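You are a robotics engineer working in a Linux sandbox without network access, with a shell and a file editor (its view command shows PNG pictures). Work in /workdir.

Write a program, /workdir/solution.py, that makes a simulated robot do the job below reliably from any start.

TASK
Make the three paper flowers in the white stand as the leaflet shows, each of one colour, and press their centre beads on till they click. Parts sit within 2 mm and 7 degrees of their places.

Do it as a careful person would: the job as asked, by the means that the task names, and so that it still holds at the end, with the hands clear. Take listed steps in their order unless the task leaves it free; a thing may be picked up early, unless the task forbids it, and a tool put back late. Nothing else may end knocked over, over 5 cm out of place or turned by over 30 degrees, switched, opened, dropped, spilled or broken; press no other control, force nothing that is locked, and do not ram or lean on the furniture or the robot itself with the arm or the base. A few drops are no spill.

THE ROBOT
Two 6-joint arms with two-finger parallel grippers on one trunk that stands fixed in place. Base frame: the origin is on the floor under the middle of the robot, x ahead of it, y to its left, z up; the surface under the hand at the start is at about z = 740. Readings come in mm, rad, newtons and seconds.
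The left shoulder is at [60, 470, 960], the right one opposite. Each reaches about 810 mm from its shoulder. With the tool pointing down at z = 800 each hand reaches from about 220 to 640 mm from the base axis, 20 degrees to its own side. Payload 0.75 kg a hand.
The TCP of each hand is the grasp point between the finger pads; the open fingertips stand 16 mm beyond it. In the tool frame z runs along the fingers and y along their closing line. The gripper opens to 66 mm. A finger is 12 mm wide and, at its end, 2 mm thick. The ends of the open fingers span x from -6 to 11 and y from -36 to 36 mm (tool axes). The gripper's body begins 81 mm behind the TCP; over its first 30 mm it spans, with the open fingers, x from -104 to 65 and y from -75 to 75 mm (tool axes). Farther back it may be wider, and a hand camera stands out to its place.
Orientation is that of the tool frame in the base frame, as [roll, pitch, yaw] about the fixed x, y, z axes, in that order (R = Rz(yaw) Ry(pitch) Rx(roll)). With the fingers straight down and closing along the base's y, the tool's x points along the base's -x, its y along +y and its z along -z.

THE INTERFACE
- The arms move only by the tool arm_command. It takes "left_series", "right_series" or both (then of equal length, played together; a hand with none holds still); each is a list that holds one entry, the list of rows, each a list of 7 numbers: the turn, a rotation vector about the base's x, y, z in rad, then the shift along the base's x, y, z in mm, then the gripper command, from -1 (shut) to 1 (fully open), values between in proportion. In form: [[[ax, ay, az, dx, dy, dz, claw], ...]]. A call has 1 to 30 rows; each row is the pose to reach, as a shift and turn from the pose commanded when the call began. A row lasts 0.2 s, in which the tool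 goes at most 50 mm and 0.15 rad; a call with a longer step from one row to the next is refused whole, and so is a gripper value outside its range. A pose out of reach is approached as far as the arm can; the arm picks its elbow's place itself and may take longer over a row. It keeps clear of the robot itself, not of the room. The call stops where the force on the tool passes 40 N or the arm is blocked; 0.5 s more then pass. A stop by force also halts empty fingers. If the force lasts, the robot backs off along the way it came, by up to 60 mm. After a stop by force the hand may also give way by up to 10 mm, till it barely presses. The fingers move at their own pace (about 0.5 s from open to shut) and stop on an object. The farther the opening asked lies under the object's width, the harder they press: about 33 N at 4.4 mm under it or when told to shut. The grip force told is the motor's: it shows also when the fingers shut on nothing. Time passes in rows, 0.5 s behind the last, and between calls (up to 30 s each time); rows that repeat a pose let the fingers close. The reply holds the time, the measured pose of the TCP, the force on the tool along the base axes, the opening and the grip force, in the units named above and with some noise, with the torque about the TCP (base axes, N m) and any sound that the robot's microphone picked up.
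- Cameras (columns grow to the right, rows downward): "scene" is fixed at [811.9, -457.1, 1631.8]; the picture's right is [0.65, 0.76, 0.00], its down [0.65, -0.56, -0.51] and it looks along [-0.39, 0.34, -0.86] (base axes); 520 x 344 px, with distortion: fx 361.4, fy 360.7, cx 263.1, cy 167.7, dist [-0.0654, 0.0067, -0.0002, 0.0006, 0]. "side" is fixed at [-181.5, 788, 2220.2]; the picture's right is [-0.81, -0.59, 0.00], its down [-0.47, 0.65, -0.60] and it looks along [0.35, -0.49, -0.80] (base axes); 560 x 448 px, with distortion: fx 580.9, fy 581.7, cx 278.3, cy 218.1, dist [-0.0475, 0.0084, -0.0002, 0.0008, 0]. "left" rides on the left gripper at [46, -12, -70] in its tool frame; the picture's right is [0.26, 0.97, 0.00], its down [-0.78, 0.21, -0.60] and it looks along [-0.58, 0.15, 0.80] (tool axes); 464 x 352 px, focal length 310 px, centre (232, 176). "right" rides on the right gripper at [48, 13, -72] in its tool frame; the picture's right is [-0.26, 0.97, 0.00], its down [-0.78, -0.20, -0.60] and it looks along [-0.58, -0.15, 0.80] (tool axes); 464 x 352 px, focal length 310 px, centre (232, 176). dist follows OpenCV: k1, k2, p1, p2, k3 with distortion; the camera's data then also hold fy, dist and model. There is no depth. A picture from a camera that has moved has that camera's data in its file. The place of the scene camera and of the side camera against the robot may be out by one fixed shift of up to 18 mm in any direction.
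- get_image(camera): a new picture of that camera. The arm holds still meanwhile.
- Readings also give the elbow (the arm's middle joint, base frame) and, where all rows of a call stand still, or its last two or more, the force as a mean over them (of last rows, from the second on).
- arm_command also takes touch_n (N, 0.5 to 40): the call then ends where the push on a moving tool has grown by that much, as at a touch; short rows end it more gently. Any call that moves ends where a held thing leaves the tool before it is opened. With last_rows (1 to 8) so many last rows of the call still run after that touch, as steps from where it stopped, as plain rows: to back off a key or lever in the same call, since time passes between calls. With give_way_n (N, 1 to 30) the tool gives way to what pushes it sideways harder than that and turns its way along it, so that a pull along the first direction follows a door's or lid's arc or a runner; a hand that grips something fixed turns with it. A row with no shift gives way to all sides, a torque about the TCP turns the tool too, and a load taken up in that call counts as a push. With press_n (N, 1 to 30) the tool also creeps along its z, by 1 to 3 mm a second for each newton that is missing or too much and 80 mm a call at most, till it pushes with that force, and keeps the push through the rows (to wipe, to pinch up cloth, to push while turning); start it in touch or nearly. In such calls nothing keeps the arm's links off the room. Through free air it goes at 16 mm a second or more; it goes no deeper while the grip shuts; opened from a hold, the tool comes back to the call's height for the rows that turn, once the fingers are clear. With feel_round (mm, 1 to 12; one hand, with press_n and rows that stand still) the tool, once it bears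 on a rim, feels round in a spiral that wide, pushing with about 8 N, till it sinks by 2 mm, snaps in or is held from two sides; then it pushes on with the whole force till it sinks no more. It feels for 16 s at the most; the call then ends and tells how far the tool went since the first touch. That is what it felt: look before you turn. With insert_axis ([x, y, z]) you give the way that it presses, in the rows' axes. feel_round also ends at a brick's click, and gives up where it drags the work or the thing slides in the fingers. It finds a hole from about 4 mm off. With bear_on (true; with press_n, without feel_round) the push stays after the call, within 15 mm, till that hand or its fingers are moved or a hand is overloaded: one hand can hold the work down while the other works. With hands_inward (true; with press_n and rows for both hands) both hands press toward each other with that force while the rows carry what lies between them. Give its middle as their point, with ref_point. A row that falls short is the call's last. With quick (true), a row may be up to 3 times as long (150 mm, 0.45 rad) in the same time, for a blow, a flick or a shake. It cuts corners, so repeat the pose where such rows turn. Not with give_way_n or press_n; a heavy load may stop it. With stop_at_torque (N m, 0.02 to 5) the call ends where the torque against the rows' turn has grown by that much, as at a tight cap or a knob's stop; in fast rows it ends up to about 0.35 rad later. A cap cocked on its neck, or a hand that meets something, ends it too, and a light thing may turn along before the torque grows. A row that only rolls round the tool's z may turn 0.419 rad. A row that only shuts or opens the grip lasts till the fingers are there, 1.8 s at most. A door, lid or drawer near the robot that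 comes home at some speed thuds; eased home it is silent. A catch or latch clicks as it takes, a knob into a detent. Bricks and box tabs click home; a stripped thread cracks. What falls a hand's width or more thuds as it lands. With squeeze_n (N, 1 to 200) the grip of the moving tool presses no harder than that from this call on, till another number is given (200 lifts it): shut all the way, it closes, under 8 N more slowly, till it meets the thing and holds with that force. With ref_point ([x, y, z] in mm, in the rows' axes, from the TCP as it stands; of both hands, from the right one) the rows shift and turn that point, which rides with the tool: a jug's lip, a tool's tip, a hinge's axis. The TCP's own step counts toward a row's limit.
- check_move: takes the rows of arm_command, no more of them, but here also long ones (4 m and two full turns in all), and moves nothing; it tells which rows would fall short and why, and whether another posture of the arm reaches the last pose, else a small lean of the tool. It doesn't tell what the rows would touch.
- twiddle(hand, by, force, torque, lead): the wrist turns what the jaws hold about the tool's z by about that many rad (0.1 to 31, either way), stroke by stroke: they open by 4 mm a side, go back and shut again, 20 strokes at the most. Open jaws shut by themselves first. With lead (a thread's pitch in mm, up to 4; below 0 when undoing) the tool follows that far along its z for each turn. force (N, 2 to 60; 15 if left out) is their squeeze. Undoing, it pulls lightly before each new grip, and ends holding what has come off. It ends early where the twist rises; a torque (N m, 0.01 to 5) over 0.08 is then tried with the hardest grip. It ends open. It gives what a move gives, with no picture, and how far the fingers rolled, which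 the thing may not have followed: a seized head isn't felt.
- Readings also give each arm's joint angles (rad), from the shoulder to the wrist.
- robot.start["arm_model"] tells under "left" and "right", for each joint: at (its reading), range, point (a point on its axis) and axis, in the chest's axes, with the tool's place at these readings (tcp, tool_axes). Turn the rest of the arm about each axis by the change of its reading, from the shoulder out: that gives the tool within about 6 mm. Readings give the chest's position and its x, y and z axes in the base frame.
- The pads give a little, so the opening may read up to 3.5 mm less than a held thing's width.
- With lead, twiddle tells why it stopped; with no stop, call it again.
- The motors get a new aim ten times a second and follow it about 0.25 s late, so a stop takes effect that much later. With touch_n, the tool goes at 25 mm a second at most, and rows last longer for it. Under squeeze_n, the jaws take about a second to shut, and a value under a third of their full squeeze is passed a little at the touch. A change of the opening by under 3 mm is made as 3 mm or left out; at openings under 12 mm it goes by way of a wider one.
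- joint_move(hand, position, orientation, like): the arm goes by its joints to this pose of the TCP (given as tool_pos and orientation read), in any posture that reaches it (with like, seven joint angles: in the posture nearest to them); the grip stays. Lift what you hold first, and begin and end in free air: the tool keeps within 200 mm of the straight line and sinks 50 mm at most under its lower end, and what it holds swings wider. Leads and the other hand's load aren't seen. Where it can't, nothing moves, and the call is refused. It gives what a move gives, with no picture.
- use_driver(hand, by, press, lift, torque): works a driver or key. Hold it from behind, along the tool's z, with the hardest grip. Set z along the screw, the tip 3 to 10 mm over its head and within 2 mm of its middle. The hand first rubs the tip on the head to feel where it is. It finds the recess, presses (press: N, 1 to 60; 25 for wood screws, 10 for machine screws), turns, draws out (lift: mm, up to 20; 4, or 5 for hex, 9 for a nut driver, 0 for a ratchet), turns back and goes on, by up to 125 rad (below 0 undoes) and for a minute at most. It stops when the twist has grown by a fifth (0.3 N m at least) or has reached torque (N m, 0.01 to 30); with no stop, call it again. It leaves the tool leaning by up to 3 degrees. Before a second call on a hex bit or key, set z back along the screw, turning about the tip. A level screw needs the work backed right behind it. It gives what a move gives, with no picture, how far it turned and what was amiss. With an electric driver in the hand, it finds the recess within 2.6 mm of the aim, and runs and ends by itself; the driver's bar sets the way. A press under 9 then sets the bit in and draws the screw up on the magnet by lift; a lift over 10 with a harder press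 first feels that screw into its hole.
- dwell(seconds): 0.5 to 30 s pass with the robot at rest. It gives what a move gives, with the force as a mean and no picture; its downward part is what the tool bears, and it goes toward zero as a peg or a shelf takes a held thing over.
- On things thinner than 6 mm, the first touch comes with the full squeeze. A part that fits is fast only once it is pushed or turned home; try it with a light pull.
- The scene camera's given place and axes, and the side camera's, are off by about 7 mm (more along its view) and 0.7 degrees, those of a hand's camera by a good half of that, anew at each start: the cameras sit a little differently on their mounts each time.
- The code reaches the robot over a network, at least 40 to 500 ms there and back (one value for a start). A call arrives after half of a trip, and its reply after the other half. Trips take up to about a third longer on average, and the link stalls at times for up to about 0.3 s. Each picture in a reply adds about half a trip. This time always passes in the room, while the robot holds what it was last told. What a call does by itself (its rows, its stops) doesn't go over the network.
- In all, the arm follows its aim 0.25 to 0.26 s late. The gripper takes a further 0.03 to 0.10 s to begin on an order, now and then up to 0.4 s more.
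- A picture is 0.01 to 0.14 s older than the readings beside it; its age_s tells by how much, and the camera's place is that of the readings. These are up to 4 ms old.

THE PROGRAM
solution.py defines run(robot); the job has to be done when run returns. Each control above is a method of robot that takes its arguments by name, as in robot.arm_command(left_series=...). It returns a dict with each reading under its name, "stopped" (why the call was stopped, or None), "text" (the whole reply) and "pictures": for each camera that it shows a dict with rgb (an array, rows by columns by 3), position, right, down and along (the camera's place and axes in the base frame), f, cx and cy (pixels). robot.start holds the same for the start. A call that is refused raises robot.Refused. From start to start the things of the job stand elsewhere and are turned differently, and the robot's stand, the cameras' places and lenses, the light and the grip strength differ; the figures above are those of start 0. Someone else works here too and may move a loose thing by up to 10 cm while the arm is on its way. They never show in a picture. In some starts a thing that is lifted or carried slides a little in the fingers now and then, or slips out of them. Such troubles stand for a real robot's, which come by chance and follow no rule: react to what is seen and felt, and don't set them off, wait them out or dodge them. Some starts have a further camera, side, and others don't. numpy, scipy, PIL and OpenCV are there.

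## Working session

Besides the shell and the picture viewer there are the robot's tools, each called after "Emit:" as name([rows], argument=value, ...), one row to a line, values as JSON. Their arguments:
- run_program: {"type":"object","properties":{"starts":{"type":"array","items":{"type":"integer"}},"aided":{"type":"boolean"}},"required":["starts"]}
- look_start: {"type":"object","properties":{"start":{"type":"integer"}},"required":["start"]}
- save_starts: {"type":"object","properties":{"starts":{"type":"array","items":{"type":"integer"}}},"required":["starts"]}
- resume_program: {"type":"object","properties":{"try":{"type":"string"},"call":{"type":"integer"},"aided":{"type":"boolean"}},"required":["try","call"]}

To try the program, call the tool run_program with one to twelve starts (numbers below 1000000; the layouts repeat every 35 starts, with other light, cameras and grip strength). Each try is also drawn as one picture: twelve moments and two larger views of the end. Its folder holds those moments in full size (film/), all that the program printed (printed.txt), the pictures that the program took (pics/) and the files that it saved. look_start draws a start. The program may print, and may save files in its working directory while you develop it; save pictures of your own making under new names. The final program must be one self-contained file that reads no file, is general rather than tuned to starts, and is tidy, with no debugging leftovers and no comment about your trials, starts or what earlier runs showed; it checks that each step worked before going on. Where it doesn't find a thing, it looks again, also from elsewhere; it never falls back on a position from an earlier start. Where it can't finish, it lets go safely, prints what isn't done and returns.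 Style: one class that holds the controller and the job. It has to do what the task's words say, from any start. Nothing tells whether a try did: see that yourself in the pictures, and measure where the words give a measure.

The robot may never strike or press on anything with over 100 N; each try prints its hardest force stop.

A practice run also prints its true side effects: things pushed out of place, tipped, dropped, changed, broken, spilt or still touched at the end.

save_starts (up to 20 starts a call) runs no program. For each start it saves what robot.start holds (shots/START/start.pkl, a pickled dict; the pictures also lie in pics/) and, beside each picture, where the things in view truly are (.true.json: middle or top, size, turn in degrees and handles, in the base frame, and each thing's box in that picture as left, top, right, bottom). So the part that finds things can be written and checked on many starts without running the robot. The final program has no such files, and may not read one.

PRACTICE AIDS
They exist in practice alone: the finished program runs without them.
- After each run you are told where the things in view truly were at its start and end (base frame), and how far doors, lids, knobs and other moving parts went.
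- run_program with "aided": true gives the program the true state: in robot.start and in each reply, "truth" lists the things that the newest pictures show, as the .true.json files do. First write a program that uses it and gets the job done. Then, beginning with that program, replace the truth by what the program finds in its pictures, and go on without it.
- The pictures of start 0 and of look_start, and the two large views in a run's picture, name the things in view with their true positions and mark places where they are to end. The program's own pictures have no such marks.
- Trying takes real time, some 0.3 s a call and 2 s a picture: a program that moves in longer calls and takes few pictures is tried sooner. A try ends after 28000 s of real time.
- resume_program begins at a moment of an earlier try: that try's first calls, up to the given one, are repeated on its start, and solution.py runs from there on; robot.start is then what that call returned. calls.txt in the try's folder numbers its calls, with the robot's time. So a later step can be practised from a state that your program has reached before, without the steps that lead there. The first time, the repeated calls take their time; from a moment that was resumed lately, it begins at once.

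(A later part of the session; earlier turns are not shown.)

```bash
cd /workdir; cat src/a_geometry.py src/b_shapes.py
```

```text
"""Assembles the three paper flowers in their stand.

Lengths are in mm and angles in rad; a pose is a 4 x 4 matrix in the base frame.
"""
from collections import Counter
from itertools import chain, product
from types import SimpleNamespace as Record

import cv2
import numpy as np
from scipy.optimize import least_squares, linear_sum_assignment
from scipy.spatial import ConvexHull
from scipy.spatial.distance import cdist
from scipy.spatial.transform import Rotation

# ---------------------------------------------------------------- the robot

SIDES = ("left", "right")
OTHER = {"left": "right", "right": "left"}
MIRROR = {"left": 1.0, "right": -1.0}
SHOULDER = {side: np.array([60.0, 470.0 * MIRROR[side], 960.0]) for side in SIDES}
LINKS = np.array([305.85, 300.0, 199.75])
ELBOW_KINK = np.arctan2(59.55, 300)
TOOL_AXES = np.array([[0.0, 0.0, 1.0], [0.0, 1.0, 0.0], [-1.0, 0.0, 0.0]])
UP = np.array([0.0, 0.0, 1.0])
OPEN = 66.0
TABLE_Z = 740.0
BOARD_Z = 748.0
# The joint angles that are used: short of the stops, of a straight elbow and of a straight wrist.
JOINT_LOW = np.array([-2.0, -2.4, 0.36, -2.0, 0.28, -2.98])
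JOINT_HIGH = np.array([2.0, -0.175, 2.6, 2.0, 2.12, 2.98])
# By how much these ranges may be widened at need.
JOINT_SLACK = np.array([0.12, 0.015, 0.12, 0.12, 0.06, 0.06])
# The upper front edge of the robot's own stand, which it won't bring a hand close to.
BODY_EDGE = np.array([173.0, 0.0, 834.0])
# The right end of that stand; a wall may rise just beyond it.
WALL_Y = -630.0
# How stiff the joints are, in N m a rad.
STIFFNESS = np.array([43.0, 265.0, 227.0, 10.0, 37.0, 10.0])


def rotation(axis, angle):
    """Rotation matrices about the x (0), y (1) or z (2) axis."""
    angle = np.asarray(angle, float)
    i, j = (axis + 1) % 3, (axis + 2) % 3
    matrix = np.zeros(angle.shape + (3, 3))
    matrix[..., axis, axis] = 1
    matrix[..., i, i] = matrix[..., j, j] = np.cos(angle)
    matrix[..., j, i] = np.sin(angle)
    matrix[..., i, j] = -np.sin(angle)
    return matrix


def turn(vector):
    return Rotation.from_rotvec(vector).as_matrix()


def turn_between(start, end):
    """The rotation vector that takes one pose's orientation to another's."""
    return Rotation.from_matrix(end[:3, :3] @ start[:3, :3].T).as_rotvec()


def frame(position=(0.0, 0.0, 0.0), axes=np.eye(3)):
    position, axes = np.asarray(position, float), np.asarray(axes, float)
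    pose = np.zeros(np.broadcast_shapes(position.shape[:-1], axes.shape[:-2]) + (4, 4))
    pose[..., :3, :3], pose[..., :3, 3], pose[..., 3, 3] = axes, position, 1
    return pose


def invert(pose):
    axes = np.swapaxes(pose[..., :3, :3], -1, -2)
    return frame(-(axes @ pose[..., :3, 3:])[..., 0], axes)


def apply(pose, points):
    points = np.asarray(points, float)
    if points.ndim == 1:
        return pose[..., :3, :3] @ points + pose[..., :3, 3]
    return points @ np.swapaxes(pose[..., :3, :3], -1, -2) + pose[..., None, :3, 3]


def shifted(pose, shift):
    return frame(pose[..., :3, 3] + shift, pose[..., :3, :3])


def length(vectors):
    return np.linalg.norm(vectors, axis=-1)


def unit(vectors):
    return vectors / length(vectors)[..., None]


def wrap(angle, period=2 * np.pi):
    return (angle + period / 2) % period - period / 2


def in_rows(start, poses):
    """The poses, with more between those that lie too far apart for one row."""
    rows = [start]
    for pose in poses:
        last = rows[-1]
        way, swing = pose[:3, 3] - last[:3, 3], turn_between(last, pose)
        shares = np.linspace(0, 1, int(max(length(way) / 49, length(swing) / 0.149)) + 2)[1:]
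        rows += [frame(last[:3, 3] + share * way, turn(share * swing) @ last[:3, :3]) for share in shares]
    return rows[1:]


def heading(vector):
    return np.arctan2(vector[..., 1], vector[..., 0])


def leaning(azimuth, tilt):
    """Tool axes with the fingers tilted toward the azimuth and the camera on their upper side."""
    return rotation(2, azimuth) @ rotation(1, -np.asarray(tilt)) @ np.diag([1.0, -1.0, -1.0])


def all_round(*tilts):
    """Tool axes that lean every way at each of some tilts (degrees), and the tilt of each (rad)."""
    each = np.radians(np.repeat(tilts, 24))
    return leaning(np.tile(np.arange(24) * np.pi / 12, len(tilts)), each), each


def looks_down(poses):
    """Whether the hand's camera sees the things between the fingers from above."""
    return poses[..., 2, :3] @ [-0.6, 0.0, 0.8] < -0.55


def forward(side, joints, links=LINKS):
    """The tool's pose for waist, shoulder, elbow, forearm roll, wrist pitch and tool roll."""
    q = np.moveaxis(np.asarray(joints, float), -1, 0)
    waist = rotation(2, q[0])
    upper, fore = waist @ rotation(1, q[1]), waist @ rotation(1, q[1] + q[2])
    axes = fore @ rotation(0, q[3]) @ rotation(1, q[4]) @ rotation(0, q[5]) @ TOOL_AXES
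    reach = links[0] * upper[..., 0] + links[1] * fore[..., 0] + links[2] * axes[..., 2]
    return frame(SHOULDER[side] + reach, axes)


def inverse(side, pose, links=LINKS):
    """Joint angles for a pose; one that is out of reach gives a straight elbow."""
    wrist = pose[..., :3, 3] - links[2] * pose[..., :3, 2] - SHOULDER[side]
    cosine = (length(wrist) ** 2 - links[0] ** 2 - links[1] ** 2) / (2 * links[0] * links[1])
    bend = np.arccos(np.clip(cosine, -1, 1))
    rise = (np.arctan2(wrist[..., 2], length(wrist[..., :2]))
            + np.arctan2(links[1] * np.sin(bend), links[0] + links[1] * np.cos(bend)))
    fore = rotation(2, heading(wrist)) @ rotation(1, bend - rise)
    m = np.swapaxes(fore, -1, -2) @ pose[..., :3, :3] @ TOOL_AXES.T
    return np.stack([heading(wrist), -rise, bend, np.arctan2(m[..., 1, 0], -m[..., 2, 0]),
                     np.arccos(np.clip(m[..., 0, 0], -1, 1)), np.arctan2(m[..., 0, 1], m[..., 0, 2])], -1)


def joint_readings(side, q):
    """The robot's own seven joint readings for the six angles used here."""
    sign = -MIRROR[side]
    return [float(a) for a in (sign * q[0], q[1] + np.pi / 2 - ELBOW_KINK, 0, q[2] + ELBOW_KINK,
                               sign * q[3], q[4], sign * q[5])]


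def jacobian(side, joints):
    """How the tool's place (3) and orientation (3) change with each joint."""
    here, nudged = forward(side, joints), forward(side, joints + 1e-5 * np.eye(6))
    turns = Rotation.from_matrix(nudged[:, :3, :3] @ here[:3, :3].T).as_rotvec()
    return np.c_[nudged[:, :3, 3] - here[:3, 3], turns].T / 1e-5


def give_under(side, joints, point, force):
    """By how much the joints fall behind their commands when a point of the tool exerts a force."""
    lever = jacobian(side, joints)
    lever = lever[:3] + np.cross(lever[3:].T, forward(side, joints)[:3, :3] @ point).T
    return force @ lever / 1000 / STIFFNESS


def read_joints(reply, side):
    """The six joint angles, with their coarse steps filled in from the tool's finer position."""
    a, sign = reply[side + "_joint angles"], -MIRROR[side]
    joints = np.array([sign * a[0], a[1] - np.pi / 2 + ELBOW_KINK, a[3] - ELBOW_KINK, sign * a[4], a[5], sign * a[6]])
    gap = reply[side + "_tool_pos"] - forward(side, joints)[:3, 3]
    return joints + np.linalg.pinv(jacobian(side, joints)[:3], 1e-3) @ gap


def strain(joints, slack=0.0):
    """Grows as a posture nears the end of what the arm does well; infinite beyond it and a share of the slack."""
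    spare = np.minimum(joints - JOINT_LOW, JOINT_HIGH - joints)
    cost = np.exp(-np.maximum(spare, -JOINT_SLACK) / [0.1, 0.04, 0.15, 0.5, 0.15, 0.05]).sum(-1)
    return np.where((spare + slack * JOINT_SLACK).min(-1) > 0, cost, np.inf)


def within_reach(side, pose, reach=585.0):
    """The pose, drawn back toward the shoulder till the wrist is within a reach of it."""
    wrist = pose[:3, 3] - LINKS[2] * pose[:3, 2] - SHOULDER[side]
    excess = length(wrist[:2]) - np.sqrt(reach ** 2 - wrist[2] ** 2)
    return shifted(pose, -max(excess, 0) * unit(wrist * [1, 1, 0]))


def joint_loads(side, joints):
    """By how much the arm's weight makes each joint lead its command, and how much friction can add or take."""
    fore = LINKS[1] * np.cos(joints[1] + joints[2])
    wrist = fore + LINKS[0] * np.cos(joints[1])
    sag = [0, 0.0366 * wrist, 0.0247 * fore, 0, 0, 0] - jacobian(side, joints)[2] * [0, 0.0052, 0.0106, 0.032, 0.0233, 0]
    return sag / 1000, np.array([4.5, 2.7 + 0.0208 * wrist, 8.2, 2.0, 2.1, 4.8]) / 1000


def after_friction(joints, commands, band, seconds):
    """Where joints with dry friction come to rest under new commands: the mean and the variance.

    A joint sticks, and only creeps, while its lead over the command is within the band.
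    """
    middle, half = band.mean(0), (band[1] - band[0]) / 2
    pull = joints - commands - middle
    slips = 0.5 + 0.5 * np.tanh((np.abs(pull) - 1.2 * half) / (0.05 * half + 0.0014))
    stuck, slid = pull * np.exp(-seconds / 20), np.sign(pull) * half * np.exp(-max(seconds - 1.2, 0) / 20)
    scatter = np.array([1.1, 1.5, 2.2, 1.0, 1.2, 1.5]) / 1000
    return (commands + middle + stuck + slips * (slid - stuck),
            slips * scatter ** 2 + slips * (1 - slips) * (slid - stuck) ** 2)

# ---------------------------------------------------------------- the parts

# Each colour's hue (degrees) and least strength in the plane of log(red / green) and log(blue / green).
TINTS = {"purple": (66, 0.17), "pink": (24, 0.16), "yellow": (-78, 0.31), "green": (-125, 0.25),
         "wood": (-48, 0.2), "brown": (-39, 0.22)}
COLOURS = ("pink", "yellow", "purple")
SIXTH = np.pi / 3
STAND_Z = 787.0
CARD_Z = 756.0
BOARD_HALF = (140.0, 125.0)
STAND_HALF = (105.0, 34.0)
PITCH = 70.0
RECESS = 3.0
STEM = 126.0
SHOULDER_Z = 100.0


def ring(radius, height, x=0.0, count=24):
    angles = np.arange(count) * 2 * np.pi / count
    return np.stack([x + radius * np.cos(angles), radius * np.sin(angles), np.full(count, float(height))], 1)


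def rings(*profile):
    return np.concatenate([ring(radius, height) for radius, height in profile])


def box_corners(xs, ys, zs):
    return np.array([(x, y, z) for x in xs for y in ys for z in zs], float)


def balls(points, radius):
    return np.c_[points, np.full(len(points), float(radius))]


def make_shape(solids, sheets=(), holes=(), **facts):
    """A silhouette model: convex solids, thin sheets (polygons) and holes (pairs of rings).

    Its balls (x, y, z, radius), given among the facts, stand for it as an obstacle.
    """
    pieces = [*solids, *sheets, *(rim for hole in holes for rim in hole)]
    points = np.concatenate(pieces)
    low, high = points.min(0), points.max(0)
    return Record(points=points, hull=points[ConvexHull(points).vertices], cuts=np.cumsum([len(piece) for piece in pieces])[:-1],
                  solids=len(solids), sheets=len(sheets), centre=(low + high) / 2, size=float((high - low).max()), **facts)


def petal_shape(radii, half_angles, heights, hub):
    """Six petals, the first along x, round a hub with a hole."""
    sheets = []
    for k in range(6):
        angles = k * SIXTH + np.outer(half_angles, np.linspace(-1, 1, 5))
        grid = np.stack([radii[:, None] * np.cos(angles), radii[:, None] * np.sin(angles),
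                         np.broadcast_to(heights[:, None], angles.shape)], -1)
        sheets += [np.concatenate([inner, outer[::-1]]) for inner, outer in zip(grid, grid[1:])]
    body = np.r_[balls(ring(radii[-1] - 2, heights[-1] - 2, count=30), 2),
                 balls(ring(radii[4] - 2, heights[4] - 1, count=18), 2), balls(ring(4, 3, count=3), 3)]
    return make_shape([rings((7, 0), (7, hub))], sheets, [(ring(2.95, 0), ring(2.95, hub))],
                      radius=radii[-1], height=max(heights[-1], hub), hub=hub, profile=(radii, heights), balls=body)


def cup_shape(radius, height, foot, curve, slit, corner, bluntness, bulge):
    t = np.array([0, .2, .4, .58, .7, .8, .88, .94, .98, 1])
    radii = 6.5 + (radius - 6.5) * (t + bulge * t * (1 - t))
    gap = np.interp(t, [0, corner], [slit, slit / 4])
    rounding = np.sqrt(np.clip(1 - np.clip((t - corner) / (1 - corner), 0, 1) ** bluntness, 0, 1))
    return petal_shape(radii, (SIXTH / 2 - gap / 2 / radii) * rounding, foot + (height - foot) * t ** curve, 5.0)


def collar_shape():
    t = np.array([0, .15, .3, .5, .65, .78, .87, .94, .98, 1])
    along = 6.5 + 20.5 * t
    across = 6.62 * np.clip(np.sin(np.pi * (0.07 + 0.93 * t)), 0, 1) ** 0.47
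    return petal_shape(np.hypot(along, across), np.arctan2(across, along), 6 + 1.8 * t ** 2, 7.8)


def bead_shape(radius=7.5, waist=11.0, height=18.5):
    dome = [(radius * np.cos(a), waist + (height - waist) * np.sin(a)) for a in np.linspace(0, 1.45, 7)]
    return make_shape([rings((radius - 0.2, 0), (radius, 0.4), *dome)], radius=radius, waist=waist, height=height,
                      balls=balls(box_corners([0], [0], [6.5, 11.5]), 8))


def stem_shape():
    """The green stalk; its wooden pin counts as an obstacle only."""
    solids = [rings((3.1, 0), (3.5, 0.5), (3.5, 92)), rings((3.5, 92), (7, SHOULDER_Z - 0.5), (7, SHOULDER_Z))]
    body = np.r_[balls(box_corners([0], [0], np.arange(3, STEM, 6)), 3.7), [[0, 0, SHOULDER_Z - 3, 7]]]
    return make_shape(solids, radius=3.5, height=STEM, balls=body)


def card_shape():
    holes = [(ring(5.5, 0, x), ring(5.5, 3, x)) for x in (-PITCH, 0, PITCH)]
    return make_shape([box_corners((-98, 98), (-27, 27), (0, 3))], holes=holes, radius=27.0, height=3.0, hub=3.0,
                      balls=balls(box_corners(np.linspace(-95, 95, 25), np.linspace(-24, 24, 5), [0]), 3.5))


def stand_shape():
    """The stand, with its origin in the middle of its top."""
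    xs, ys, zs = np.linspace(-101, 101, 26), np.linspace(-30, 30, 9), (-4, -16, -28, -40)
    body = np.r_[box_corners(xs, ys[[0, -1]], zs), box_corners(xs[[0, -1]], ys[1:-1], zs), box_corners(xs[1:-1:2], ys[2:-2:2], [-4])]
    return make_shape([box_corners((-105, 105), (-34, 34), (-1, 0))], balls=balls(body, 4.5))


SHAPES = {
    "stand": stand_shape(),
    "card": card_shape(),
    "stem": stem_shape(),
    "bead": bead_shape(),
    "collar": collar_shape(),
    "large": cup_shape(28.0, 13, 2.08, 2.04, 2.0, 0.48, 4.07, 0.60),
    "middle": cup_shape(21.5, 13, 1.77, 2.01, 1.1, 0.51, 3.47, 0.55),
    "small": cup_shape(15.5, 12, 2.45, 2.34, 1.0, 0.58, 3.51, 0.47),
}
CUPS = ("large", "middle", "small")
# The corners of the blocks that the stems stand in, in the frame of the right board.
BLOCKS = [box_corners((x - 12, x + 12), (-97.5, -73.5), (BOARD_Z, BOARD_Z + 22)) for x in (-44, 26, 96)]
# As balls in their own frames: the left board's pegs; the right one's pegs, blocks and ledge; the leaflet and its prop.
FITTINGS = (balls(box_corners((-88, 0, 88), (-82, 0, 82), [BOARD_Z + 2.5]), 3),
            np.r_[balls(box_corners((-44, 26, 96), [0], [BOARD_Z + 2.5]), 3),
                  balls(np.concatenate([(block + block.mean(0)) / 2 for block in BLOCKS]), 7),
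                  balls(box_corners((-120, -108, -96), np.linspace(-56, 56, 15), [BOARD_Z + 4]), 4)],
            balls(np.r_[[[8 + 130 * rise, y, TABLE_Z + 260 * rise] for rise in np.linspace(0, 1, 15) for y in range(-200, 201, 20)],
                        box_corners((50, 90, 130, 170), (-195, 195), (TABLE_Z + 10, TABLE_Z + 40))], 15))


def moved_balls(pose, body):
    return np.c_[apply(pose, body[:, :3]), body[:, 3]]


def as_balls(kind, pose):
    return moved_balls(pose, SHAPES[kind].balls)


def lies_over(pose, half, points, margin=0.0):
    """Whether points lie over a level rectangle with some half lengths."""
    return (np.abs(apply(invert(pose), points)[..., :2]) < np.add(half, margin)).all(-1)


def outline_of(part):
    """Points that enclose a part, with a margin."""
    body = as_balls(part.kind, part.pose)
    return (body[:, None, :3] + (body[:, None, 3:] + 2) * box_corners(*[(-1, 1)] * 3)).reshape(-1, 3)


def finger_shape(opening, roots=True):
    """Both fingers in the tool frame: a wedge each, and the block that it grows from."""
    pieces = [np.r_[box_corners((-1.4, 8.7), (0, 0.2), (16,)), box_corners((-18.9, 18.7), (4.5, 22.1), (-34,))]]
    if roots:
        pieces.append(np.r_[box_corners((-15, 20), (7, 37), (-32,)), box_corners((-15, 29), (7, 37), (-52,))])
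    return make_shape([(piece + [0, opening / 2, 0]) * [1, sign, 1] for piece in pieces for sign in (1, -1)])


# How far beyond the TCP the fingertips meet a thing.
TIP = 18.5
# The hand behind the fingers, as boxes (x from, x to, half width, z from, z to): slides, camera, bracket, wrist.
HAND_BOXES = ((-32, 32, 75, -115, -78), (20, 68, 36, -115, -60), (-106, -20, 26, -142, -88), (-45, 45, 50, -245, -111))


def hand_gap(points, opening):
    """At least how far points, given in the tool frame, lie from the hand."""
    x, y, z = points[..., 0], np.abs(points[..., 1]), points[..., 2]
    back, out = np.maximum(16 - z, 0), y - opening / 2
    gap = np.max([z - TIP, back - 52, 0.98 * (x - 8.7 - 0.2 * back), 0.94 * (-1.4 - 0.35 * back - x),
                  -out, 0.92 * (out - 2 - 0.41 * back)], 0)
    for x0, x1, half, z0, z1 in ((-19, 29, opening / 2 + 37, -80, -32), *HAND_BOXES):
        beyond = np.array([np.maximum(x0 - x, x - x1), y - half, np.maximum(z0 - z, z - z1)])
        gap = np.minimum(gap, np.sqrt((np.maximum(beyond, 0) ** 2).sum(0)) + np.minimum(beyond.max(0), 0))
    return gap


def hand_corners(opening):
    boxes = ((-19, 29, opening / 2 + 37, -80, -32), *HAND_BOXES)
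    return np.concatenate([box_corners((x0, x1), (-half, half), (z0, z1)) for x0, x1, half, z0, z1 in boxes])


def body_gap(side, poses, opening):
    """How far the hand keeps from the robot's own stand, the arm's base and the wall, at poses as they are read."""
    corners, angles = apply(poses, np.r_[finger_ends(opening), hand_corners(opening)]), np.linspace(0, np.pi / 2, 7)
    beyond = (corners - BODY_EDGE) @ np.array([np.cos(angles), 0 * angles, np.sin(angles)])
    edge = beyond.reshape(len(poses), -1, 8, len(angles)).min(2).max(2) - [14, 14, 2, 8, -3, 8, -8]
    offsets = corners - SHOULDER[side] + 60 * UP
    offsets[..., 2] = np.maximum(offsets[..., 2], 0)
    return np.min([edge.min(1), length(offsets).min(1) - 95, corners[..., 1].min(1) - WALL_Y], 0)


def arm_balls(side, joints):
    """A hand and its forearm as obstacles."""
    tool = forward(side, joints)
    hand = np.array([(0, 0, 0, 38), (0, 0, -50, 70), (0, 0, -100, 85), (-70, 0, -115, 50), (0, 0, -165, 65)])
    elbow = SHOULDER[side] + rotation(2, joints[0]) @ rotation(1, joints[1])[:, 0] * LINKS[0]
    return np.r_[np.c_[apply(tool, hand[:, :3]), hand[:, 3]], balls(np.linspace(apply(tool, -LINKS[2] * UP), elbow, 6), 60)]


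def finger_ends(opening):
    """Corners of the two fingertips and of the fingers a little way up."""
    corners = np.r_[box_corners((-1.4, 8.7), (0, 2), (TIP,)), box_corners((-4.9, 10.7), (0, 6), (6,))] + [0, opening / 2, 0]
    return np.r_[corners, corners * [1, -1, 1]]


def pinch_point(tilt, depth):
    """The middle of the fingers' faces at a height above their lowest corner, in the frame of the tilted tool."""
    outline = np.array([[-18.9, 0, -34], [-1.4, 0, TIP], [8.7, 0, TIP], [18.7, 0, -34], [-18.9, 0, -34]])
    heights = outline @ leaning(0, tilt)[2]
    heights -= heights.min() + depth
    return np.mean([a + (b - a) * ha / (ha - hb)
                    for a, b, ha, hb in zip(outline, outline[1:], heights, heights[1:]) if ha * hb < 0], 0)


def pinches(places, spins, tilts, depths, lie=np.eye(4)):
    """Tool poses in the frame of a part that lies a certain way, each with a cost.

    Places (x and z), spins and tilts (degrees), and depths (of the fingertips under the place) map to costs.
    """
    return [(invert(lie) @ frame([x, 0, z], leaning(np.radians(spin), np.radians(tilt)))
             @ frame(-pinch_point(np.radians(tilt), depth)), places[x, z] + spins[spin] + tilts[tilt] + depths[depth])
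            for x, z in places for spin in spins for tilt in tilts for depth in depths]


def petal_pinches(height, spins, depths):
    """Grasps across a cup or collar: the usual ones, and some with the very fingertips for a part that leans."""
    tilts = {30: 0, 23: 0.15, 34: 0.1, 38: 0.25, 15: 0.6, 43: 0.6, 50: 1.2, 5: 1.5, 60: 2.5, -10: 3, -36: 2, -45: 2}
    return pinches({(0, height): 0}, spins, tilts, depths) + [
        (frame(height * UP, leaning(np.radians(spin), np.radians(tilt))) @ frame([-3.6, 0, -11.5]), spins[spin] + 2 + abs(tilt - 40) / 30)
        for spin in spins for tilt in (-100, -80, -60, -40, -25, 45, 55, 65, 75, 85, 95, 110)]


def grasp_table(width, gape, squeeze, turns, upright, fallen=()):
    """The ways to hold a part, which looks the same so many times in a full turn."""
    poses, costs = map(np.array, zip(*upright, *fallen))
    return Record(width=width, gape=gape, squeeze=squeeze, poses=poses, costs=costs,
                  fallen=np.arange(len(costs)) >= len(upright),
                  symmetry=frame(axes=rotation(2, np.arange(turns) * 2 * np.pi / turns)))


UPTURNED = frame(axes=rotation(0, np.pi))
ON_SIDE = frame(axes=rotation(1, np.pi / 2))
SIDE_TILTS = {-50: 0.3, -42: 0.1, -33: 0, -22: 0, 0: 0, 20: 0, 32: 0, 42: 0.1, 50: 0.4}
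FLIP_TILTS = {50: 0, 43: 0.3, 36: 0.8, -46: 1}
GRASPS = {
    "card": grasp_table(54, OPEN, 6, 2, pinches(
        {(x, 1.5): (x / 40) ** 2 for x in (0, 25, -25, 50, -50, 75, -75)}, {0: 0},
        {20: 0, 10: 0.1, 30: 0.1, 0: 0.4, 38: 0.5, 45: 1.2, -15: 1, -30: 1.5, -42: 2}, {5.6: 0, 1.0: 4})),
    "stem": grasp_table(7, 36, 8, 24, pinches({(0, 79): 0}, {0: 0}, {55: 0, 48: 0.3, 62: 0.4}, {6.4: 0}),
                        pinches({(78, 0): 0}, {0: 0, 180: 0}, SIDE_TILTS, {5.5: 0}, ON_SIDE)),
    "bead": grasp_table(15, 30, 15, 24,
                        pinches({(0, 11): 0}, {0: 0}, {30: 0, 22: 0.2, 38: 0.2, 12: 0.7, 45: 0.8, 53: 2.0}, {5.3: 0}),
                        pinches({(8, 0): 0, (10, 0): 0.4}, {0: 0, 180: 0}, SIDE_TILTS, {6: 0}, ON_SIDE)
                        + pinches({(9.2, 0): 2}, {90: 0, 270: 0}, {-25: 0, 0: 0, 25: 0, 40: 0.2}, {6: 0}, ON_SIDE)),
    "collar": grasp_table(54, OPEN, 5, 6, petal_pinches(7.3, {30: 0}, {6.7: 0, 4.5: 2})
                          + pinches({(-12, 7.3): 3}, {0: 0}, {30: 0, 20: 0.2, 36: 0.1, 41: 0.3, 50: 1.2}, {6.7: 0})
                          + pinches({(12, 7.3): 3}, {0: 0}, {-35: 1, -41: 1, -47: 1}, {6.7: 0}),
                          pinches({(0, -2): 0}, dict.fromkeys((0, 20, 40), 0), FLIP_TILTS, {3: 0}, UPTURNED)),
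    **{kind: grasp_table(2 * SHAPES[kind].radius, min(2 * SHAPES[kind].radius + 14, OPEN), 5, 6,
                         petal_pinches(SHAPES[kind].height - 1, {30: 0, 0: 0.3, 15: 1, 45: 1},
                                       {9: 0, 6: 1} if kind == "large" else {6.5: 0, 5: 1.5}),
                         pinches({(0, -SHAPES[kind].height + 3): 0}, {30: 0, 0: 0.3}, FLIP_TILTS, {2.6: 0}, UPTURNED))
       for kind in CUPS},
}
# By how much the fingers open round a part that is on its pin, where the cup under it leaves them little room.
PLAY = {"collar": 12, "large": 10, "middle": 4, "small": 3.5, "bead": 4.5}
# Grasps for turning a part there.
TWISTS = {kind: grasp_table(GRASPS[kind].width, min(GRASPS[kind].width + PLAY[kind] + 1, OPEN), 5, 6, pinches(
    {(0, height): 0}, {30: 0, 0: 0.8} if kind in CUPS else {30: 0, 20: 1, 40: 1},
    {30: 0, 20: 0.1, 38: 0.2, 8: 0.4, 46: 0.6, -10: 1}, {depth: 0}))
    for kind, height, depth in (("collar", 7.3, 6), ("large", 12, 6), ("middle", 12, 3.5), ("small", 11, 3))}

# The parts of a flower in the leaflet's order: height over the stem's foot, turn from the stand's row,
# and how far over that height the part is let go.
STACK = {"stem": (0.0, 0.0, 0.0), "collar": (100.0, SIXTH / 2, 3.0), "large": (107.8, 0.0, 4.0),
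         "middle": (110.8, SIXTH / 2, 7.0), "small": (113.8, 0.0, 7.5), "bead": (116.8, 0.0, 3.2)}
# Each flower's colour, its place along the stand's row, which runs to the robot's left, and its hole's depth.
FLOWERS = (("pink", PITCH, 39.0), ("purple", -PITCH, 39.0), ("yellow", 0.0, 21.0))
ROUND = ("stem", "bead")
NAMES = {"card": "card", "stem": "stem", "collar": "collar", "bead": "bead", **{kind: kind + " cup" for kind in CUPS}}
# How deep a stem is led into its hole, and how far over the table a part is let go.
ENTRY = 14.0
DROP = 1.5
# How far a part is pushed at a time to get it free.
SHOVE = 45.0
# The cost of one more grasp, and of a grasp with little room to spare.
RELAY = 5.0
SQUEEZE_IN = 4.0
TRIES_PER_GRASP = 3
# The mishaps that a step may have.
PATIENCE = 16
# By how much petals may be turned, and a flower's head be off its place, before that is put right.
ASKEW = 0.07
ASLANT = 3.0
# How far over its seat a bead lies before it clicks.
UNCLICKED = 1.3
# The opening with which upright fingertips straddle a bead's dome.
STRADDLE = 7.5
# The force with which the fingertips bear on a thing to draw it along, in N.
NUDGE = 2.0
# The share of a part's outline that may disagree with a close picture.
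FAIR_MISS = {"card": 0.15, "stem": 0.3, "bead": 0.25, "collar": 0.18, **dict.fromkeys(CUPS, 0.15)}


def has_fallen(kind, pose):
    """Whether a stem or bead lies on its side, or another part upside down."""
    return pose[2, 2] < (0.5 if kind in ROUND else -0.6)


def span(kind, pose, slack):
    """How wide a part is where it is taken, and how far the fingers open for it: less, where room is short."""
    width, gape = (14, 30) if kind == "collar" and has_fallen(kind, pose) else (GRASPS[kind].width, GRASPS[kind].gape)
    return width, gape - 0.48 * slack * (gape - width)


def side_axes(kind, direction):
    """The axes of a stem or bead that lies on its side, with its top toward a direction."""
    return rotation(2, direction) @ rotation(1, np.pi / 2 - 0.035 * (kind == "stem"))


def release_at(part, rest):
    """Where a part is let go over a rest, and the leans (degrees) from which it falls into that, with their costs."""
    leans = {0: 0.0}
    if rest[2, 2] > 0.5 and part.kind not in ("card", "stem"):
        leans |= {12: 0.7, 23: 2.6}
        if part.kind != "bead":
            leans |= {38: 7.0} if part.pose[2, 2] > 0.5 else {38: 4.0, 55: 5.0, 70: 6.0, 80: 8.0}
    return shifted(rest, DROP * UP), leans | {-lean: cost for lean, cost in leans.items()}
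```

```bash
cd /workdir; cat src/i_skills.py
```

```text
    # ------------------------------------------------------------ handling

    def shut(self, side, squeeze):
        self.set_opening(side, 0)
        self.send(side, [self.arms[side].aim] * 2, squeeze_n=squeeze)

    def grips(self, side):
        """Whether the shut fingers stand as far apart as their part is wide."""
        arm = self.arms[side]
        return max(0.8 * arm.held.width - 4, 2) < arm.opening < arm.held.width + 4

    def open_to(self, side, opening):
        """Moves the fingers gently to an opening."""
        arm = self.arms[side]
        self.set_opening(side, opening)
        self.send(side, [arm.aim] * 3, squeeze_n=5)
        if arm.opening < opening - 1.5:
            print('blocked', opening, arm.opening)  # DEBUG

    def let_go(self, side, pose, gap=12.0):
        """Opens the fingers by a gap and notes the pose that the part should drop into."""
        arm = self.arms[side]
        part, arm.held = arm.held.part, None
        part.pose = pose
        if part.kind == "bead":
            self.shut(side, 4)
        self.open_to(side, min(GRASPS[part.kind].width + gap, OPEN))

    def free_view(self, side, opening):
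        """The pixels of a hand's picture that the fingers leave free at an opening."""
        return self.past_fingers(Record(**{**vars(self.arms[side].shot), "opening": opening}))

    def seen_from(self, side, poses, points):
        """Where points would lie in the hand's picture at other poses of the tool."""
        shot = self.arms[side].shot
        return project(shot, apply(shot.tool @ invert(poses), points))

    def check_place(self, part, shot):
        """Corrects a loose part's pose from a close picture, and makes sure that it lies about as expected."""
        shape, before = SHAPES[part.kind], part.pose
        top = find_pin(shot, apply(before, STEM * UP), 6) if part.kind == "stem" and before[2, 2] > 0.5 else None
        if top is not None:
            part.sure, pose = True, frame(top - STEM * UP)
        else:
            view = self.clear_for(stalk_view(shot, before) if part.kind == "stem" else shot, part, lowest(shape, before) + 3)
            pose, miss = refit(part.kind, part.colour, before, [view], 4)
            agrees = length(apply(pose, shape.hull) - apply(before, shape.hull)).max() < 4
            part.sure, pose = miss < FAIR_MISS[part.kind] + 0.15 * agrees, self.settled(part.kind, pose)
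            part.sure &= lowest(shape, pose) > TABLE_Z - 5
            print('check', part.kind, _p(before), '->', _p(pose), round(float(miss), 3))  # DEBUG
        if part.sure:
            part.pose = pose
        if not part.sure or length(apply(pose, shape.hull) - apply(before, shape.hull)).max() > 9:
            raise RuntimeError(f"the {NAMES[part.kind]} isn't where it was")

    def ease_up(self, side):
        """Lifts the fingertips just off what they bear on, so that they can close."""
        print('ease', self.arms[side].opening)  # DEBUG
        self.glide(side, shifted(self.tool_pose(side), 0.8 * UP), force=np.zeros(3))

    def pick(self, part, plan):
        """Takes a part up, with a last look at it from just above."""
        side, table = plan.side, GRASPS[part.kind]
        arm, tool = self.arms[side], part.pose @ plan.grasp
        body, (width, gape) = apply(part.pose, SHAPES[part.kind].hull), span(part.kind, part.pose, plan.slack)
        above = shifted(tool, max(45, body[:, 2].max() + 18 - apply(tool, FINGERTIPS)[2]) * UP)
        opening = OPEN if self.room(side, above[None], OPEN, self.obstacles())[0] > 12 else gape
        in_view = sample(self.free_view(side, opening), self.seen_from(side, above, body)).mean() > 0.6
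        in_view = part.kind == "stem" or (looks_down(tool) and (in_view or part.kind == "card"))
        if not in_view:
            self.check_place(part, next(self.views_of(body, 140, 1), arm.shot))
        self.set_opening(side, opening)
        self.travel(side, above)
        if in_view:
            self.check_place(part, self.look(side))
        tool, part.sure = part.pose @ plan.grasp, False
        if opening > gape + 3:
            self.open_to(side, gape)
        self.set_opening(side, gape)
        near = length(self.steer(side, shifted(tool, 14 * UP), within=(1.5, 2.0), tries=2, pace=12.0)) < 7
        if not near or length(miss := self.steer(side, tool, tries=3, pace=6.0)) > 3.5:
            raise RuntimeError(f"the fingers don't get round the {NAMES[part.kind]}")
        if miss[2] > 1:
            self.ease_up(side)
        self.shut(side, table.squeeze)
        if arm.opening > width + 0.5:
            self.ease_up(side)
            self.shut(side, table.squeeze)
        off = invert(self.tool_pose(side)) @ tool
        centred = frame(apply(off, FINGERTIPS) * [1, 0, 1], turn(turn_between(frame(), off) * [0, 1, 0])) @ frame(-FINGERTIPS)
        arm.held = Record(part=part, pose=centred @ invert(plan.grasp), width=width, detours=plan.detours, tries=0,
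                          bound=None)
        print('shut', part.kind, side, arm.opening, 'miss', miss.round(1), _p(tool))  # DEBUG
        if not self.grips(side):
            self.let_go(side, part.pose)
            raise RuntimeError(f"the fingers missed the {NAMES[part.kind]}")
        self.rise(side, 45 if part.kind == "stem" else 35, pace=6.0)
        self.fit_load(self.look(side))
        part.misses, part.shaded = 0, False

    def past_load(self, shot):
        """The picture without what the hand holds."""
        held = self.arms[shot.side].held
        if not held:
            return shot
        shape = SHAPES[held.part.kind]
        return without(shot, apply(shot.tool @ held.pose, shape.hull + 1.5 * np.sign(shape.hull - shape.centre)))

    def fit_load(self, shot):
        """Finds how the part lies in the hand; returns whether the picture showed that well."""
        held = self.arms[shot.side].held
        part, pose = held.part, shot.tool @ held.pose
        if not self.grips(shot.side):
            raise RuntimeError(f"the {NAMES[part.kind]} has slipped from the fingers")
        if part.kind == "stem":
            seen = find_held_stem(shot, pose) if held.pose[0, 2] > 0.3 else None
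            print('load stem', None if seen is None else ((seen - pose)[:3, 3].round(1), np.degrees(turn_between(pose, seen)).round(1)), shot.opening)  # DEBUG
            held.pose = held.pose if seen is None else invert(shot.tool) @ seen
            return seen is not None
        view = self.alone(shot, part)
        if part.kind == "bead":
            view.clear = view.clear & ~grow(blur(shot.image, 1.5).max(2) < 0.13, 1)
        if shown(view, SHAPES[part.kind], pose) < 0.15:
            print('load hidden')  # DEBUG
            return False
        pose, miss = refit(part.kind, part.colour, pose, [view])
        print('load', part.kind, 'moved', (pose - shot.tool @ held.pose)[:3, 3].round(1), 'turn', np.degrees(turn_between(shot.tool @ held.pose, pose)).round(1), 'miss %.3f shown %.2f' % (miss, shown(view, SHAPES[part.kind], pose)), shot.opening)  # DEBUG
        if part.kind == "bead" and abs(apply(invert(shot.tool) @ pose, SHAPES["bead"].centre)[1]) > 1.3:
            return False
        if miss < FAIR_MISS[part.kind] + 0.1:
            held.pose = invert(shot.tool) @ pose
        return miss < FAIR_MISS[part.kind]

    def peek(self, side, pose, points, other=None):
        """A picture of some points past the hand's load, from near a pose, with little behind the load that looks like it.

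        Given another picture, it is taken from a different direction than that one.
        """
        arm = self.arms[side]
        beside = self.past_load(arm.shot).clear
        shifts = np.concatenate([ring(radius, lift, count=16) for radius in range(0, 121, 8) for lift in (0, 15, 35)])
        free = grow(np.pad(beside, 1), -9)[1:-1, 1:-1]
        shifts = shifts[sample(free, self.seen_from(side, shifted(pose, shifts), points)).all(-1)]
        poses, eye = shifted(pose, shifts), arm.model.mount[:3, 3]
        ways = unit(points.mean(0) - apply(poses, eye))
        costs = length(shifts) / 50 + 3 * length(ways[:, :2]) + 0.3 * strain(self.joints_for(side, poses), 1.0)
        for part in self.lookalikes(arm.held.part):
            pixels = self.seen_from(side, poses, as_balls(part.kind, part.pose)[:, :3])
            costs += np.minimum(0.15 * sample(grow(arm.shot.clear & ~beside, 6), pixels).sum(-1), 1.5)
        if other:
            costs -= 9 * np.minimum(length(ways - unit(points.mean(0) - other.pose[:3, 3])), 0.45)
        obstacles = self.obstacles()
        for k in np.argsort(costs)[:np.isfinite(costs).sum()]:
            if self.room(side, poses[k:k + 1], arm.opening, obstacles)[0] > 6:
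                self.travel(side, poses[k])
                return self.look(side)
        return None

    def sight(self, side, pose, finder, guess, reach):
        """Finds a hole or a pin past the hand's load, and checks the load too; None if there is no view of it."""
        shot = None
        for _ in range(3):
            shot = self.peek(side, pose, guess + ring(reach, 0), shot)
            if shot is None:
                return None
            self.fit_load(shot)
            spot = finder(self.past_load(shot), guess, reach)
            if spot is not None:
                print('sight', (spot - guess).round(1))  # DEBUG
                return spot
        self.stand.sure = False
        raise RuntimeError("the stand isn't where it was")

    def tool_for(self, side, kind, flower):
        """The tool's pose in the frame of the held part's place, chosen anew if the part has turned in the fingers."""
        held = self.arms[side].held
        goal = self.release_pose(kind, flower)
        tools, costs = self.give_costs(side, held.part, invert(held.pose)[None], goal, slack=1.0)
        costs = costs[0] + 0.1 * length(self.joints_for(side, tools[0]) - self.arms[side].joints)
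        if costs.min() == np.inf:
            held.tries = TRIES_PER_GRASP
            raise RuntimeError(f"the {NAMES[kind]} sits badly in the fingers")
        return shifted(tools[0, np.argmin(costs)], -goal[:3, 3])

    def line_up(self, side, flower, finder, guess, reach, height):
        """Finds a hole or pin from a height over it; returns it and the tool's pose with the held part's foot there."""
        kind = self.arms[side].held.part.kind
        for _ in range(2):
            planned = self.tool_for(side, kind, flower)
            guess = self.sight(side, shifted(planned, guess + height * UP), finder, guess, reach)
            if guess is None:
                raise RuntimeError(f"there is no view past the {NAMES[kind]}")
            tool = self.tool_for(side, kind, flower)
            if length(turn_between(planned, tool)) < 0.12:
                break
        return guess, shifted(tool, guess)

    def upright_at(self, side, spot):
        """The tool's pose, turned as little as can be, with the held part upright and its foot at a spot."""
        grasp = self.arms[side].held.pose
        axes = (self.tool_pose(side) @ grasp)[:3, :3]
        return frame(spot, turn(np.cross(axes[:, 2], UP)) @ axes) @ invert(grasp)

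    def post_watcher(self, side, hole, tried):
        """Brings the other hand, if it can, to where it sees the held stem over a hole from a side not yet tried."""
        watcher, arm, tool = OTHER[side], self.arms[side], self.tool_pose(side)
        busy = arm_balls(side, arm.joints)
        obstacles = np.r_[self.obstacles(), busy, busy + [0, 0, 60, 0]]
        poses, costs = map(np.concatenate, zip(*(
            self.viewpoints(watcher, hole + np.outer([0, 25, 50], UP), distance, SIDEWAYS, obstacles) for distance in (200, 260, 320))))
        ways = (hole - apply(poses, self.arms[watcher].model.mount[:3, 3])) * [1, 1, 0]
        costs += length(ways) / 100 + 8 * (unit(ways) @ unit(np.cross(tool[:3, 1], UP))) ** 2
        for part in self.lookalikes(arm.held.part):
            if part.kind == "stem" and length((part.pose[:3, 3] - hole)[:2]) < 2.5 * PITCH:
                costs += 2 * (np.abs(np.cross(unit(ways), part.pose[:3, 3] - hole)[:, 2]) < 20)
        for way in tried:
            costs += 4 * (unit(ways) @ way > 0.97)
        if not len(costs):
            return False
        tried.append(unit(ways)[np.argmin(costs)])
        print('watcher', _p(poses[np.argmin(costs)]), costs.min().round(1), ways[np.argmin(costs)].round())  # DEBUG
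        self.set_opening(watcher, OPEN)
        self.travel(watcher, poses[np.argmin(costs)], alone=False)
        return True

    def watch_stem(self, side, hole):
        """Corrects the held stem's swing, which its own hand can't see; returns whether the other hand's picture showed it."""
        held, tool, shot = self.arms[side].held, self.tool_pose(side), self.look(OTHER[side])
        pose = tool @ held.pose
        seen = find_card_hole(without(shot, apply(pose, rings((4.5, 0), (4.5, 60)))), hole, 7, 0.27)
        if seen is None:
            return False
        shot.pose = shifted(shot.pose, hole - seen)
        way = unit(np.cross(tool[:3, 1], UP))
        swing = find_swing(shot, pose, way)
        print('watch', (seen - hole).round(1), way.round(2), (pose[:3, 3] - hole).round(1))  # DEBUG
        if swing is not None:
            held.pose = invert(tool) @ frame(pose[:3, 3] + swing * way, turn(np.cross(way, UP) * swing / SHOULDER_Z) @ pose[:3, :3])
        return swing is not None

    def lower(self, side, tool, heights, contact):
        """Brings the held part down in exact steps toward a pose of the tool; under a height it may be touching.

        It gives up where the part is held up. Returns by how much the tool is still too high.
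        """
        foot = self.arms[side].held.pose[:3, 3]
        for height in heights:
            if height > contact:
                self.steer(side, shifted(tool, height * UP), foot, (0.55, 1.3))
            else:
                self.glide(side, shifted(tool, height * UP), foot, force=np.zeros(3))
            place = apply(self.tool_pose(side), foot) - apply(tool, foot)
            print('  lowered', round(height, 1), (place - height * UP).round(1))  # DEBUG
            if height <= contact and place[2] > height + 3.5:
                break
        return place[2] - heights[-1]

    def jiggle(self, side):
        """Circles and bobs the hand a little, so that a part that bears on a hole's rim finds the hole."""
        aim = self.arms[side].aim
        circle = np.r_[ring(2.5, 0, count=4), ring(4.5, 0, count=6)]
        self.send(side, [shifted(aim, shift + rise * UP) for shift in circle for rise in (4, 4, -3, -3)] + [aim])

    def went_in(self, side, left):
        """Whether the held part came down freely, without being pushed up or over in the fingers."""
        held, shot = self.arms[side].held, self.look(side)
        before = held.pose
        if not self.fit_load(shot):
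            held.pose = before
        change = shot.tool @ held.pose @ invert(before) @ invert(shot.tool)
        middle = apply(shot.tool @ before, SHAPES[held.part.kind].centre)
        return left + (apply(change, middle) - middle)[2] < 3 and change[2, 2] > 0.985

    def draw(self, side, pose, shift):
        """Bears lightly on a flat thing with shut fingertips, at a pose of the tool, and draws it along by a shift."""
        self.set_opening(side, 0)
        self.travel(side, shifted(pose, 20 * UP))
        self.shut(side, 30)
        self.steer(side, shifted(pose, 3 * UP), CORNER, (2.0, 1.5), 2)
        self.glide(side, shifted(pose, -1.5 * UP), CORNER, 3.0, force=-NUDGE * UP)
        start = self.tool_pose(side)
        for drag in (0.4, 0.7, 1.0):
            self.glide(side, shifted(start, shift), CORNER, max(1.5, length(shift) / 12), force=NUDGE * (drag * unit(shift) - UP))
            gone = apply(self.tool_pose(side), CORNER) - apply(start, CORNER)
            print('nudge', side, shift.round(1), drag, gone.round(1), (apply(start, CORNER) - apply(pose, CORNER)).round(1))  # DEBUG
            if gone @ unit(shift) > 0.9 * length(shift) - 0.5:
                break
        self.glide(side, self.tool_pose(side), CORNER, force=-0.5 * NUDGE * UP)
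        self.glide(side, shifted(self.tool_pose(side), 10 * UP), CORNER, 4.0, force=np.zeros(3))

    def nudge(self, spot, shift):
        """Draws a spot of the card along by a small shift."""
        axes, tilts = all_round(20, 30, 40, 50)
        poses = frame(spot, axes) @ frame(-CORNER)
        side, best = self.easiest([shifted(poses, 6 * UP)], tilts, 0, self.obstacles())
        self.draw(side, poses[best], shift)

    def contacts(self, part, way):
        """How fingertips can move a loose part some way: each with the spots that they pass, whether they draw it, and a cost."""
        shape = SHAPES[part.kind]
        middle, body = apply(part.pose, shape.centre), as_balls(part.kind, part.pose)[:, :3]
        spots = middle + np.outer(np.linspace(((body - middle) @ way).min() - 13, SHOVE - shape.radius, 4), way)
        for rise, cost in ((-3, 0.0), (5, 1.0)):
            height = max(middle[2] + rise, self.floor_under(spots, 8).max() + 2.5)
            yield spots * [1, 1, 0] + height * UP, False, cost
        if part.kind not in ROUND and abs(part.pose[2, 2]) > 0.9:
            hub = apply(part.pose, np.outer([0, shape.hub], UP))
            yield hub[np.argmax(hub[:, 2])] + np.outer(np.linspace(0, SHOVE, 4), way), True, 2.0

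    def shove_cost(self, part, way):
        """How poor it is to move a loose part some way: for what it passes, and for where it ends."""
        obstacles, body = self.obstacles(but=part), as_balls(part.kind, part.pose)[:, :3]
        swept = np.concatenate([body + share * SHOVE * way for share in (0.33, 0.67, 1)])
        crowded = np.exp(np.clip(obstacles[:, 3] - cdist(swept, obstacles[:, :3]), -60, 0).max() / 4 + 3)
        step = self.floor_under(swept, 0).max() > self.floor_under(body, 0).max()
        cramped = max(SHAPES[part.kind].radius + 15 - on_grid(self.plain, body.mean(0, keepdims=True) + SHOVE * way)[0], 0) / 20
        return crowded + 8 * step + cramped + min(self.take_costs(part, shifted(part.pose, SHOVE * way), keep=6).min(), 7)

    def shove(self, part):
        """Pushes or draws a part that can't be grasped where it lies to a better place, with shut fingertips."""
        obstacles, body = self.obstacles(but=part), as_balls(part.kind, part.pose)
        part.sure, part.misses, best = False, 0, Record(cost=np.inf)
        if length(self.fixtures[:, :3] - part.pose[:3, 3]).min() < 5 or (part.kind == "stem" and part.pose[2, 2] > 0.9):
            return
        axes, tilts = all_round(12, 25, 37, 48)
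        ways = ring(1, 0, count=16)
        for poor, way in sorted(zip((self.shove_cost(part, way) for way in ways), ways), key=lambda choice: choice[0]):
            for (spots, draws, cost), side in product(self.contacts(part, way), SIDES):
                least = poor + cost + 1.5 * self.arms[side].parked
                if least < best.cost:
                    poses = frame(spots[:, None] + np.outer(5 * np.sin(tilts), UP), axes) @ frame([-3.6, 0, -TIP])
                    costs = (least + self.pose_costs(side, poses[0], 0, obstacles if draws else np.r_[obstacles, body], 25, 1.0)
                             + self.pose_costs(side, poses[1:], 0, obstacles, 25, 1.0).max(0))
                    if costs.min() < best.cost:
                        best = Record(cost=costs.min(), side=side, poses=poses[:, np.argmin(costs)], way=way, draws=draws)
        if best.cost == np.inf:
            raise RuntimeError(f"there is no way to push the {NAMES[part.kind]} free")
        print('shove', part.kind, best.side, best.way.round(2), best.draws, round(best.cost, 1), _p(best.poses[0]))  # DEBUG
        if best.draws:
            self.draw(best.side, best.poses[0], SHOVE * best.way)
        else:
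            self.set_opening(best.side, 0)
            self.travel(best.side, shifted(best.poses[0], 25 * UP))
            self.shut(best.side, 30)
            if length(self.steer(best.side, best.poses[0], within=(2.0, 1.5), tries=2, pace=6.0)) > 5:
                raise RuntimeError(f"the fingertips don't get behind the {NAMES[part.kind]}")
            self.glide(best.side, best.poses[-1], pace=5.0, force=np.zeros(3))
        part.pose = shifted(part.pose, SHOVE * best.way)
        part.pose[2, 3] += self.floor_under(part.pose[:3, 3]) - lowest(SHAPES[part.kind], part.pose)
        self.rise(best.side, 20)
        self.open_to(best.side, 25)
        self.rise(best.side, 20)

    def jamming_peg(self, part):
        """The place of a board's peg that sticks up between a cup's petals, or None."""
        if part.kind not in CUPS or part.pose[2, 2] < 0.95:
            return None
        peg = self.fixtures[np.argmin(length(self.fixtures[:, :3] - part.pose[:3, 3])), :3]
        radius = length(peg - part.pose[:3, 3])
        return peg if radius > 7 and np.interp(radius, *SHAPES[part.kind].profile) < 4 else None

    def pry(self, part, peg):
        """Levers a cup off a peg that it is jammed on by bearing on its far rim, which also keeps the board down."""
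        shape, (axes, tilts) = SHAPES[part.kind], all_round(0, 10, 20)
        away, tips = unit((part.pose[:3, 3] - peg) * [1, 1, 0]), np.array([FINGERTIPS[0], 0, TIP])
        offsets = frame((shape.radius - 1) * away + shape.height * UP, axes) @ frame(-tips)
        side, best = self.easiest([shifted(offsets, part.pose[:3, 3])], 6 * tilts + 8 * np.abs(axes[..., 1] @ away), 12,
                                  self.obstacles(but=part))
        self.set_opening(side, OPEN)
        self.travel(side, shifted(offsets[best], part.pose[:3, 3] + 50 * UP))
        self.check_place(part, self.look(side))
        tool, part.sure, part.pried = shifted(offsets[best], part.pose[:3, 3]), False, True
        self.open_to(side, 12)
        self.steer(side, shifted(tool, 5 * UP), tips, (1.3, 2.0), 3)
        for force in (0, 3, 6, 9, 12):
            self.glide(side, shifted(tool, -9.5 * UP), tips, 2.5, force=-force * UP)
            print('pry', force, _p(tool), (apply(self.tool_pose(side), tips) - apply(tool, tips)).round(1), self.reply[side + '_ft_force'])  # DEBUG
            if apply(self.tool_pose(side), tips)[2] < apply(tool, tips)[2] - 7.5:
                break
        self.glide(side, shifted(tool, 5 * UP), tips, 2.5, force=np.zeros(3))
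        self.rise(side, 30)

    def back_out(self, side, gape, flower):
        """Lifts fingers that were told an opening out of a flower, first freeing any cup that they are wedged in."""
        arm = self.arms[side]
        for _ in range(3):
            if arm.opening < gape - 1.1:
                self.rise(side, 3.5)
                self.open_to(side, arm.opening - 3)
                self.open_to(side, gape)
        self.rise(side, 7, 3.5)
        self.rise(side, self.pin_top(flower)[2] + 26 - apply(self.tool_pose(side), FINGERTIPS)[2])

    def twist(self, kind, flower, pose, lift):
        """Turns a part on a flower's pin from a pose till it lies straight.

        Lifted a little, it turns alone; pushed down, it takes the whole flower along.
        """
        table, goal = TWISTS[kind], frame(pose[:3, 3], self.seat(kind, flower)[:3, :3])
        grasps = (table.symmetry @ table.poses[:, None]).reshape(-1, 4, 4)
        side, best = self.easiest([pose @ grasps, goal @ grasps], np.repeat(table.costs, len(table.symmetry)), table.gape,
                                  self.obstacles_round(pose))
        self.set_opening(side, OPEN)
        self.travel(side, shifted(pose @ grasps[best], 35 * UP))
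        tip, hub, shot = apply(pose, (STEM - STACK[kind][0]) * UP), invert(grasps[best])[:3, 3], self.look(side)
        top = find_pin(shot, tip, 5) if lift > 0 else find_bloom(shot, flower.colour, pose)
        shift = 0 * UP if top is None else top - tip if lift > 0 else (top - pose)[:3, 3] * [1, 1, 0]
        tool = shifted(pose @ grasps[best], shift)
        self.open_to(side, table.gape)
        self.steer(side, shifted(tool, 10 * UP), hub, (1.0, 2.0), 3)
        try:
            for height in (0, -1.5):
                self.steer(side, shifted(tool, height * UP), hub, (0.9, 0.9), 3, 5.0)
                self.shut(side, table.squeeze)
                print('twist', kind, side, _p(tool), (apply(self.tool_pose(side), hub) - apply(tool, hub)).round(1), self.arms[side].opening)  # DEBUG
                if self.arms[side].opening > table.width - 4:
                    raised = shifted(self.tool_pose(side), lift * UP)
                    self.glide(side, raised, hub, 3.0, force=np.zeros(3))
                    self.glide(side, frame(apply(raised, hub), goal[:3, :3]) @ grasps[best], hub, force=np.zeros(3))
                    break
                self.open_to(side, table.gape)
        finally:
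            self.open_to(side, table.gape)
            self.back_out(side, table.gape, flower)

    def put_down(self, side, flower):
        """Sets the held part down on the bare table, at the rest from which it gets on best."""
        held = self.arms[side].held
        part, best = held.part, Record(cost=np.inf)
        for detours in ([held.detours] if held.detours else []) + [None]:
            detours = detours or self.detours(part, flower, part.kind in ROUND)
            for rest, onward in zip(detours.rests, np.minimum(detours.onward, 50)):
                tools, costs = self.give_costs(side, part, invert(held.pose)[None], *release_at(part, rest), 0.4, 8)
                if costs.min() + onward < best.cost:
                    best = Record(cost=costs.min() + onward, rest=rest, tool=tools[0, np.argmin(costs)])
            if best.cost < np.inf:
                break
        else:
            raise RuntimeError(f"there is no room to put the {NAMES[part.kind]} down")
        print('put down', _p(best.rest), _p(best.tool), round(best.cost, 1))  # DEBUG
        for each in self.flowers:
            if np.allclose(best.rest, self.seat("stem", each)):
                self.plant(side, each)
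                part.sure = True
                return
        self.travel(side, shifted(best.tool, 16 * UP))
        self.steer(side, shifted(best.tool, 5 * UP), within=(3.0, 1.5), tries=2)
        self.steer(side, best.tool, within=(3.0, 1.0), tries=2, pace=3.0)
        part.sure = part.kind not in ROUND and (self.tool_pose(side) @ held.pose)[2, 2] > 0.85
        self.let_go(side, best.rest, 12 if part.sure or part.kind in ROUND else OPEN)
        self.rise(side, 35)

    def back_off(self):
        """After a mishap: lifts the working hand clear, and finds out whether it still holds its part."""
        for side, arm in self.arms.items():
            if arm.parked or not self.overview:
                continue
            before = self.tool_pose(side)
            if before[2, 3] < 940:
                self.rise(side, 35)
            if arm.held:
                self.shut(side, GRASPS[arm.held.part.kind].squeeze)
            if arm.held and not self.grips(side):
                part, bound = arm.held.part, arm.held.bound
                place = apply(before @ arm.held.pose, SHAPES[part.kind].centre)
                print(f"A {NAMES[part.kind]} has left the hand.")
                self.let_go(side, None)
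                part.sure, part.last = False, np.r_[place[:2], self.floor_under(place) + 8]
                if bound and length((place - bound.seat[:3, 3])[:2]) < 8:
                    part.pose, part.placed = bound.seat, bound.holder
```

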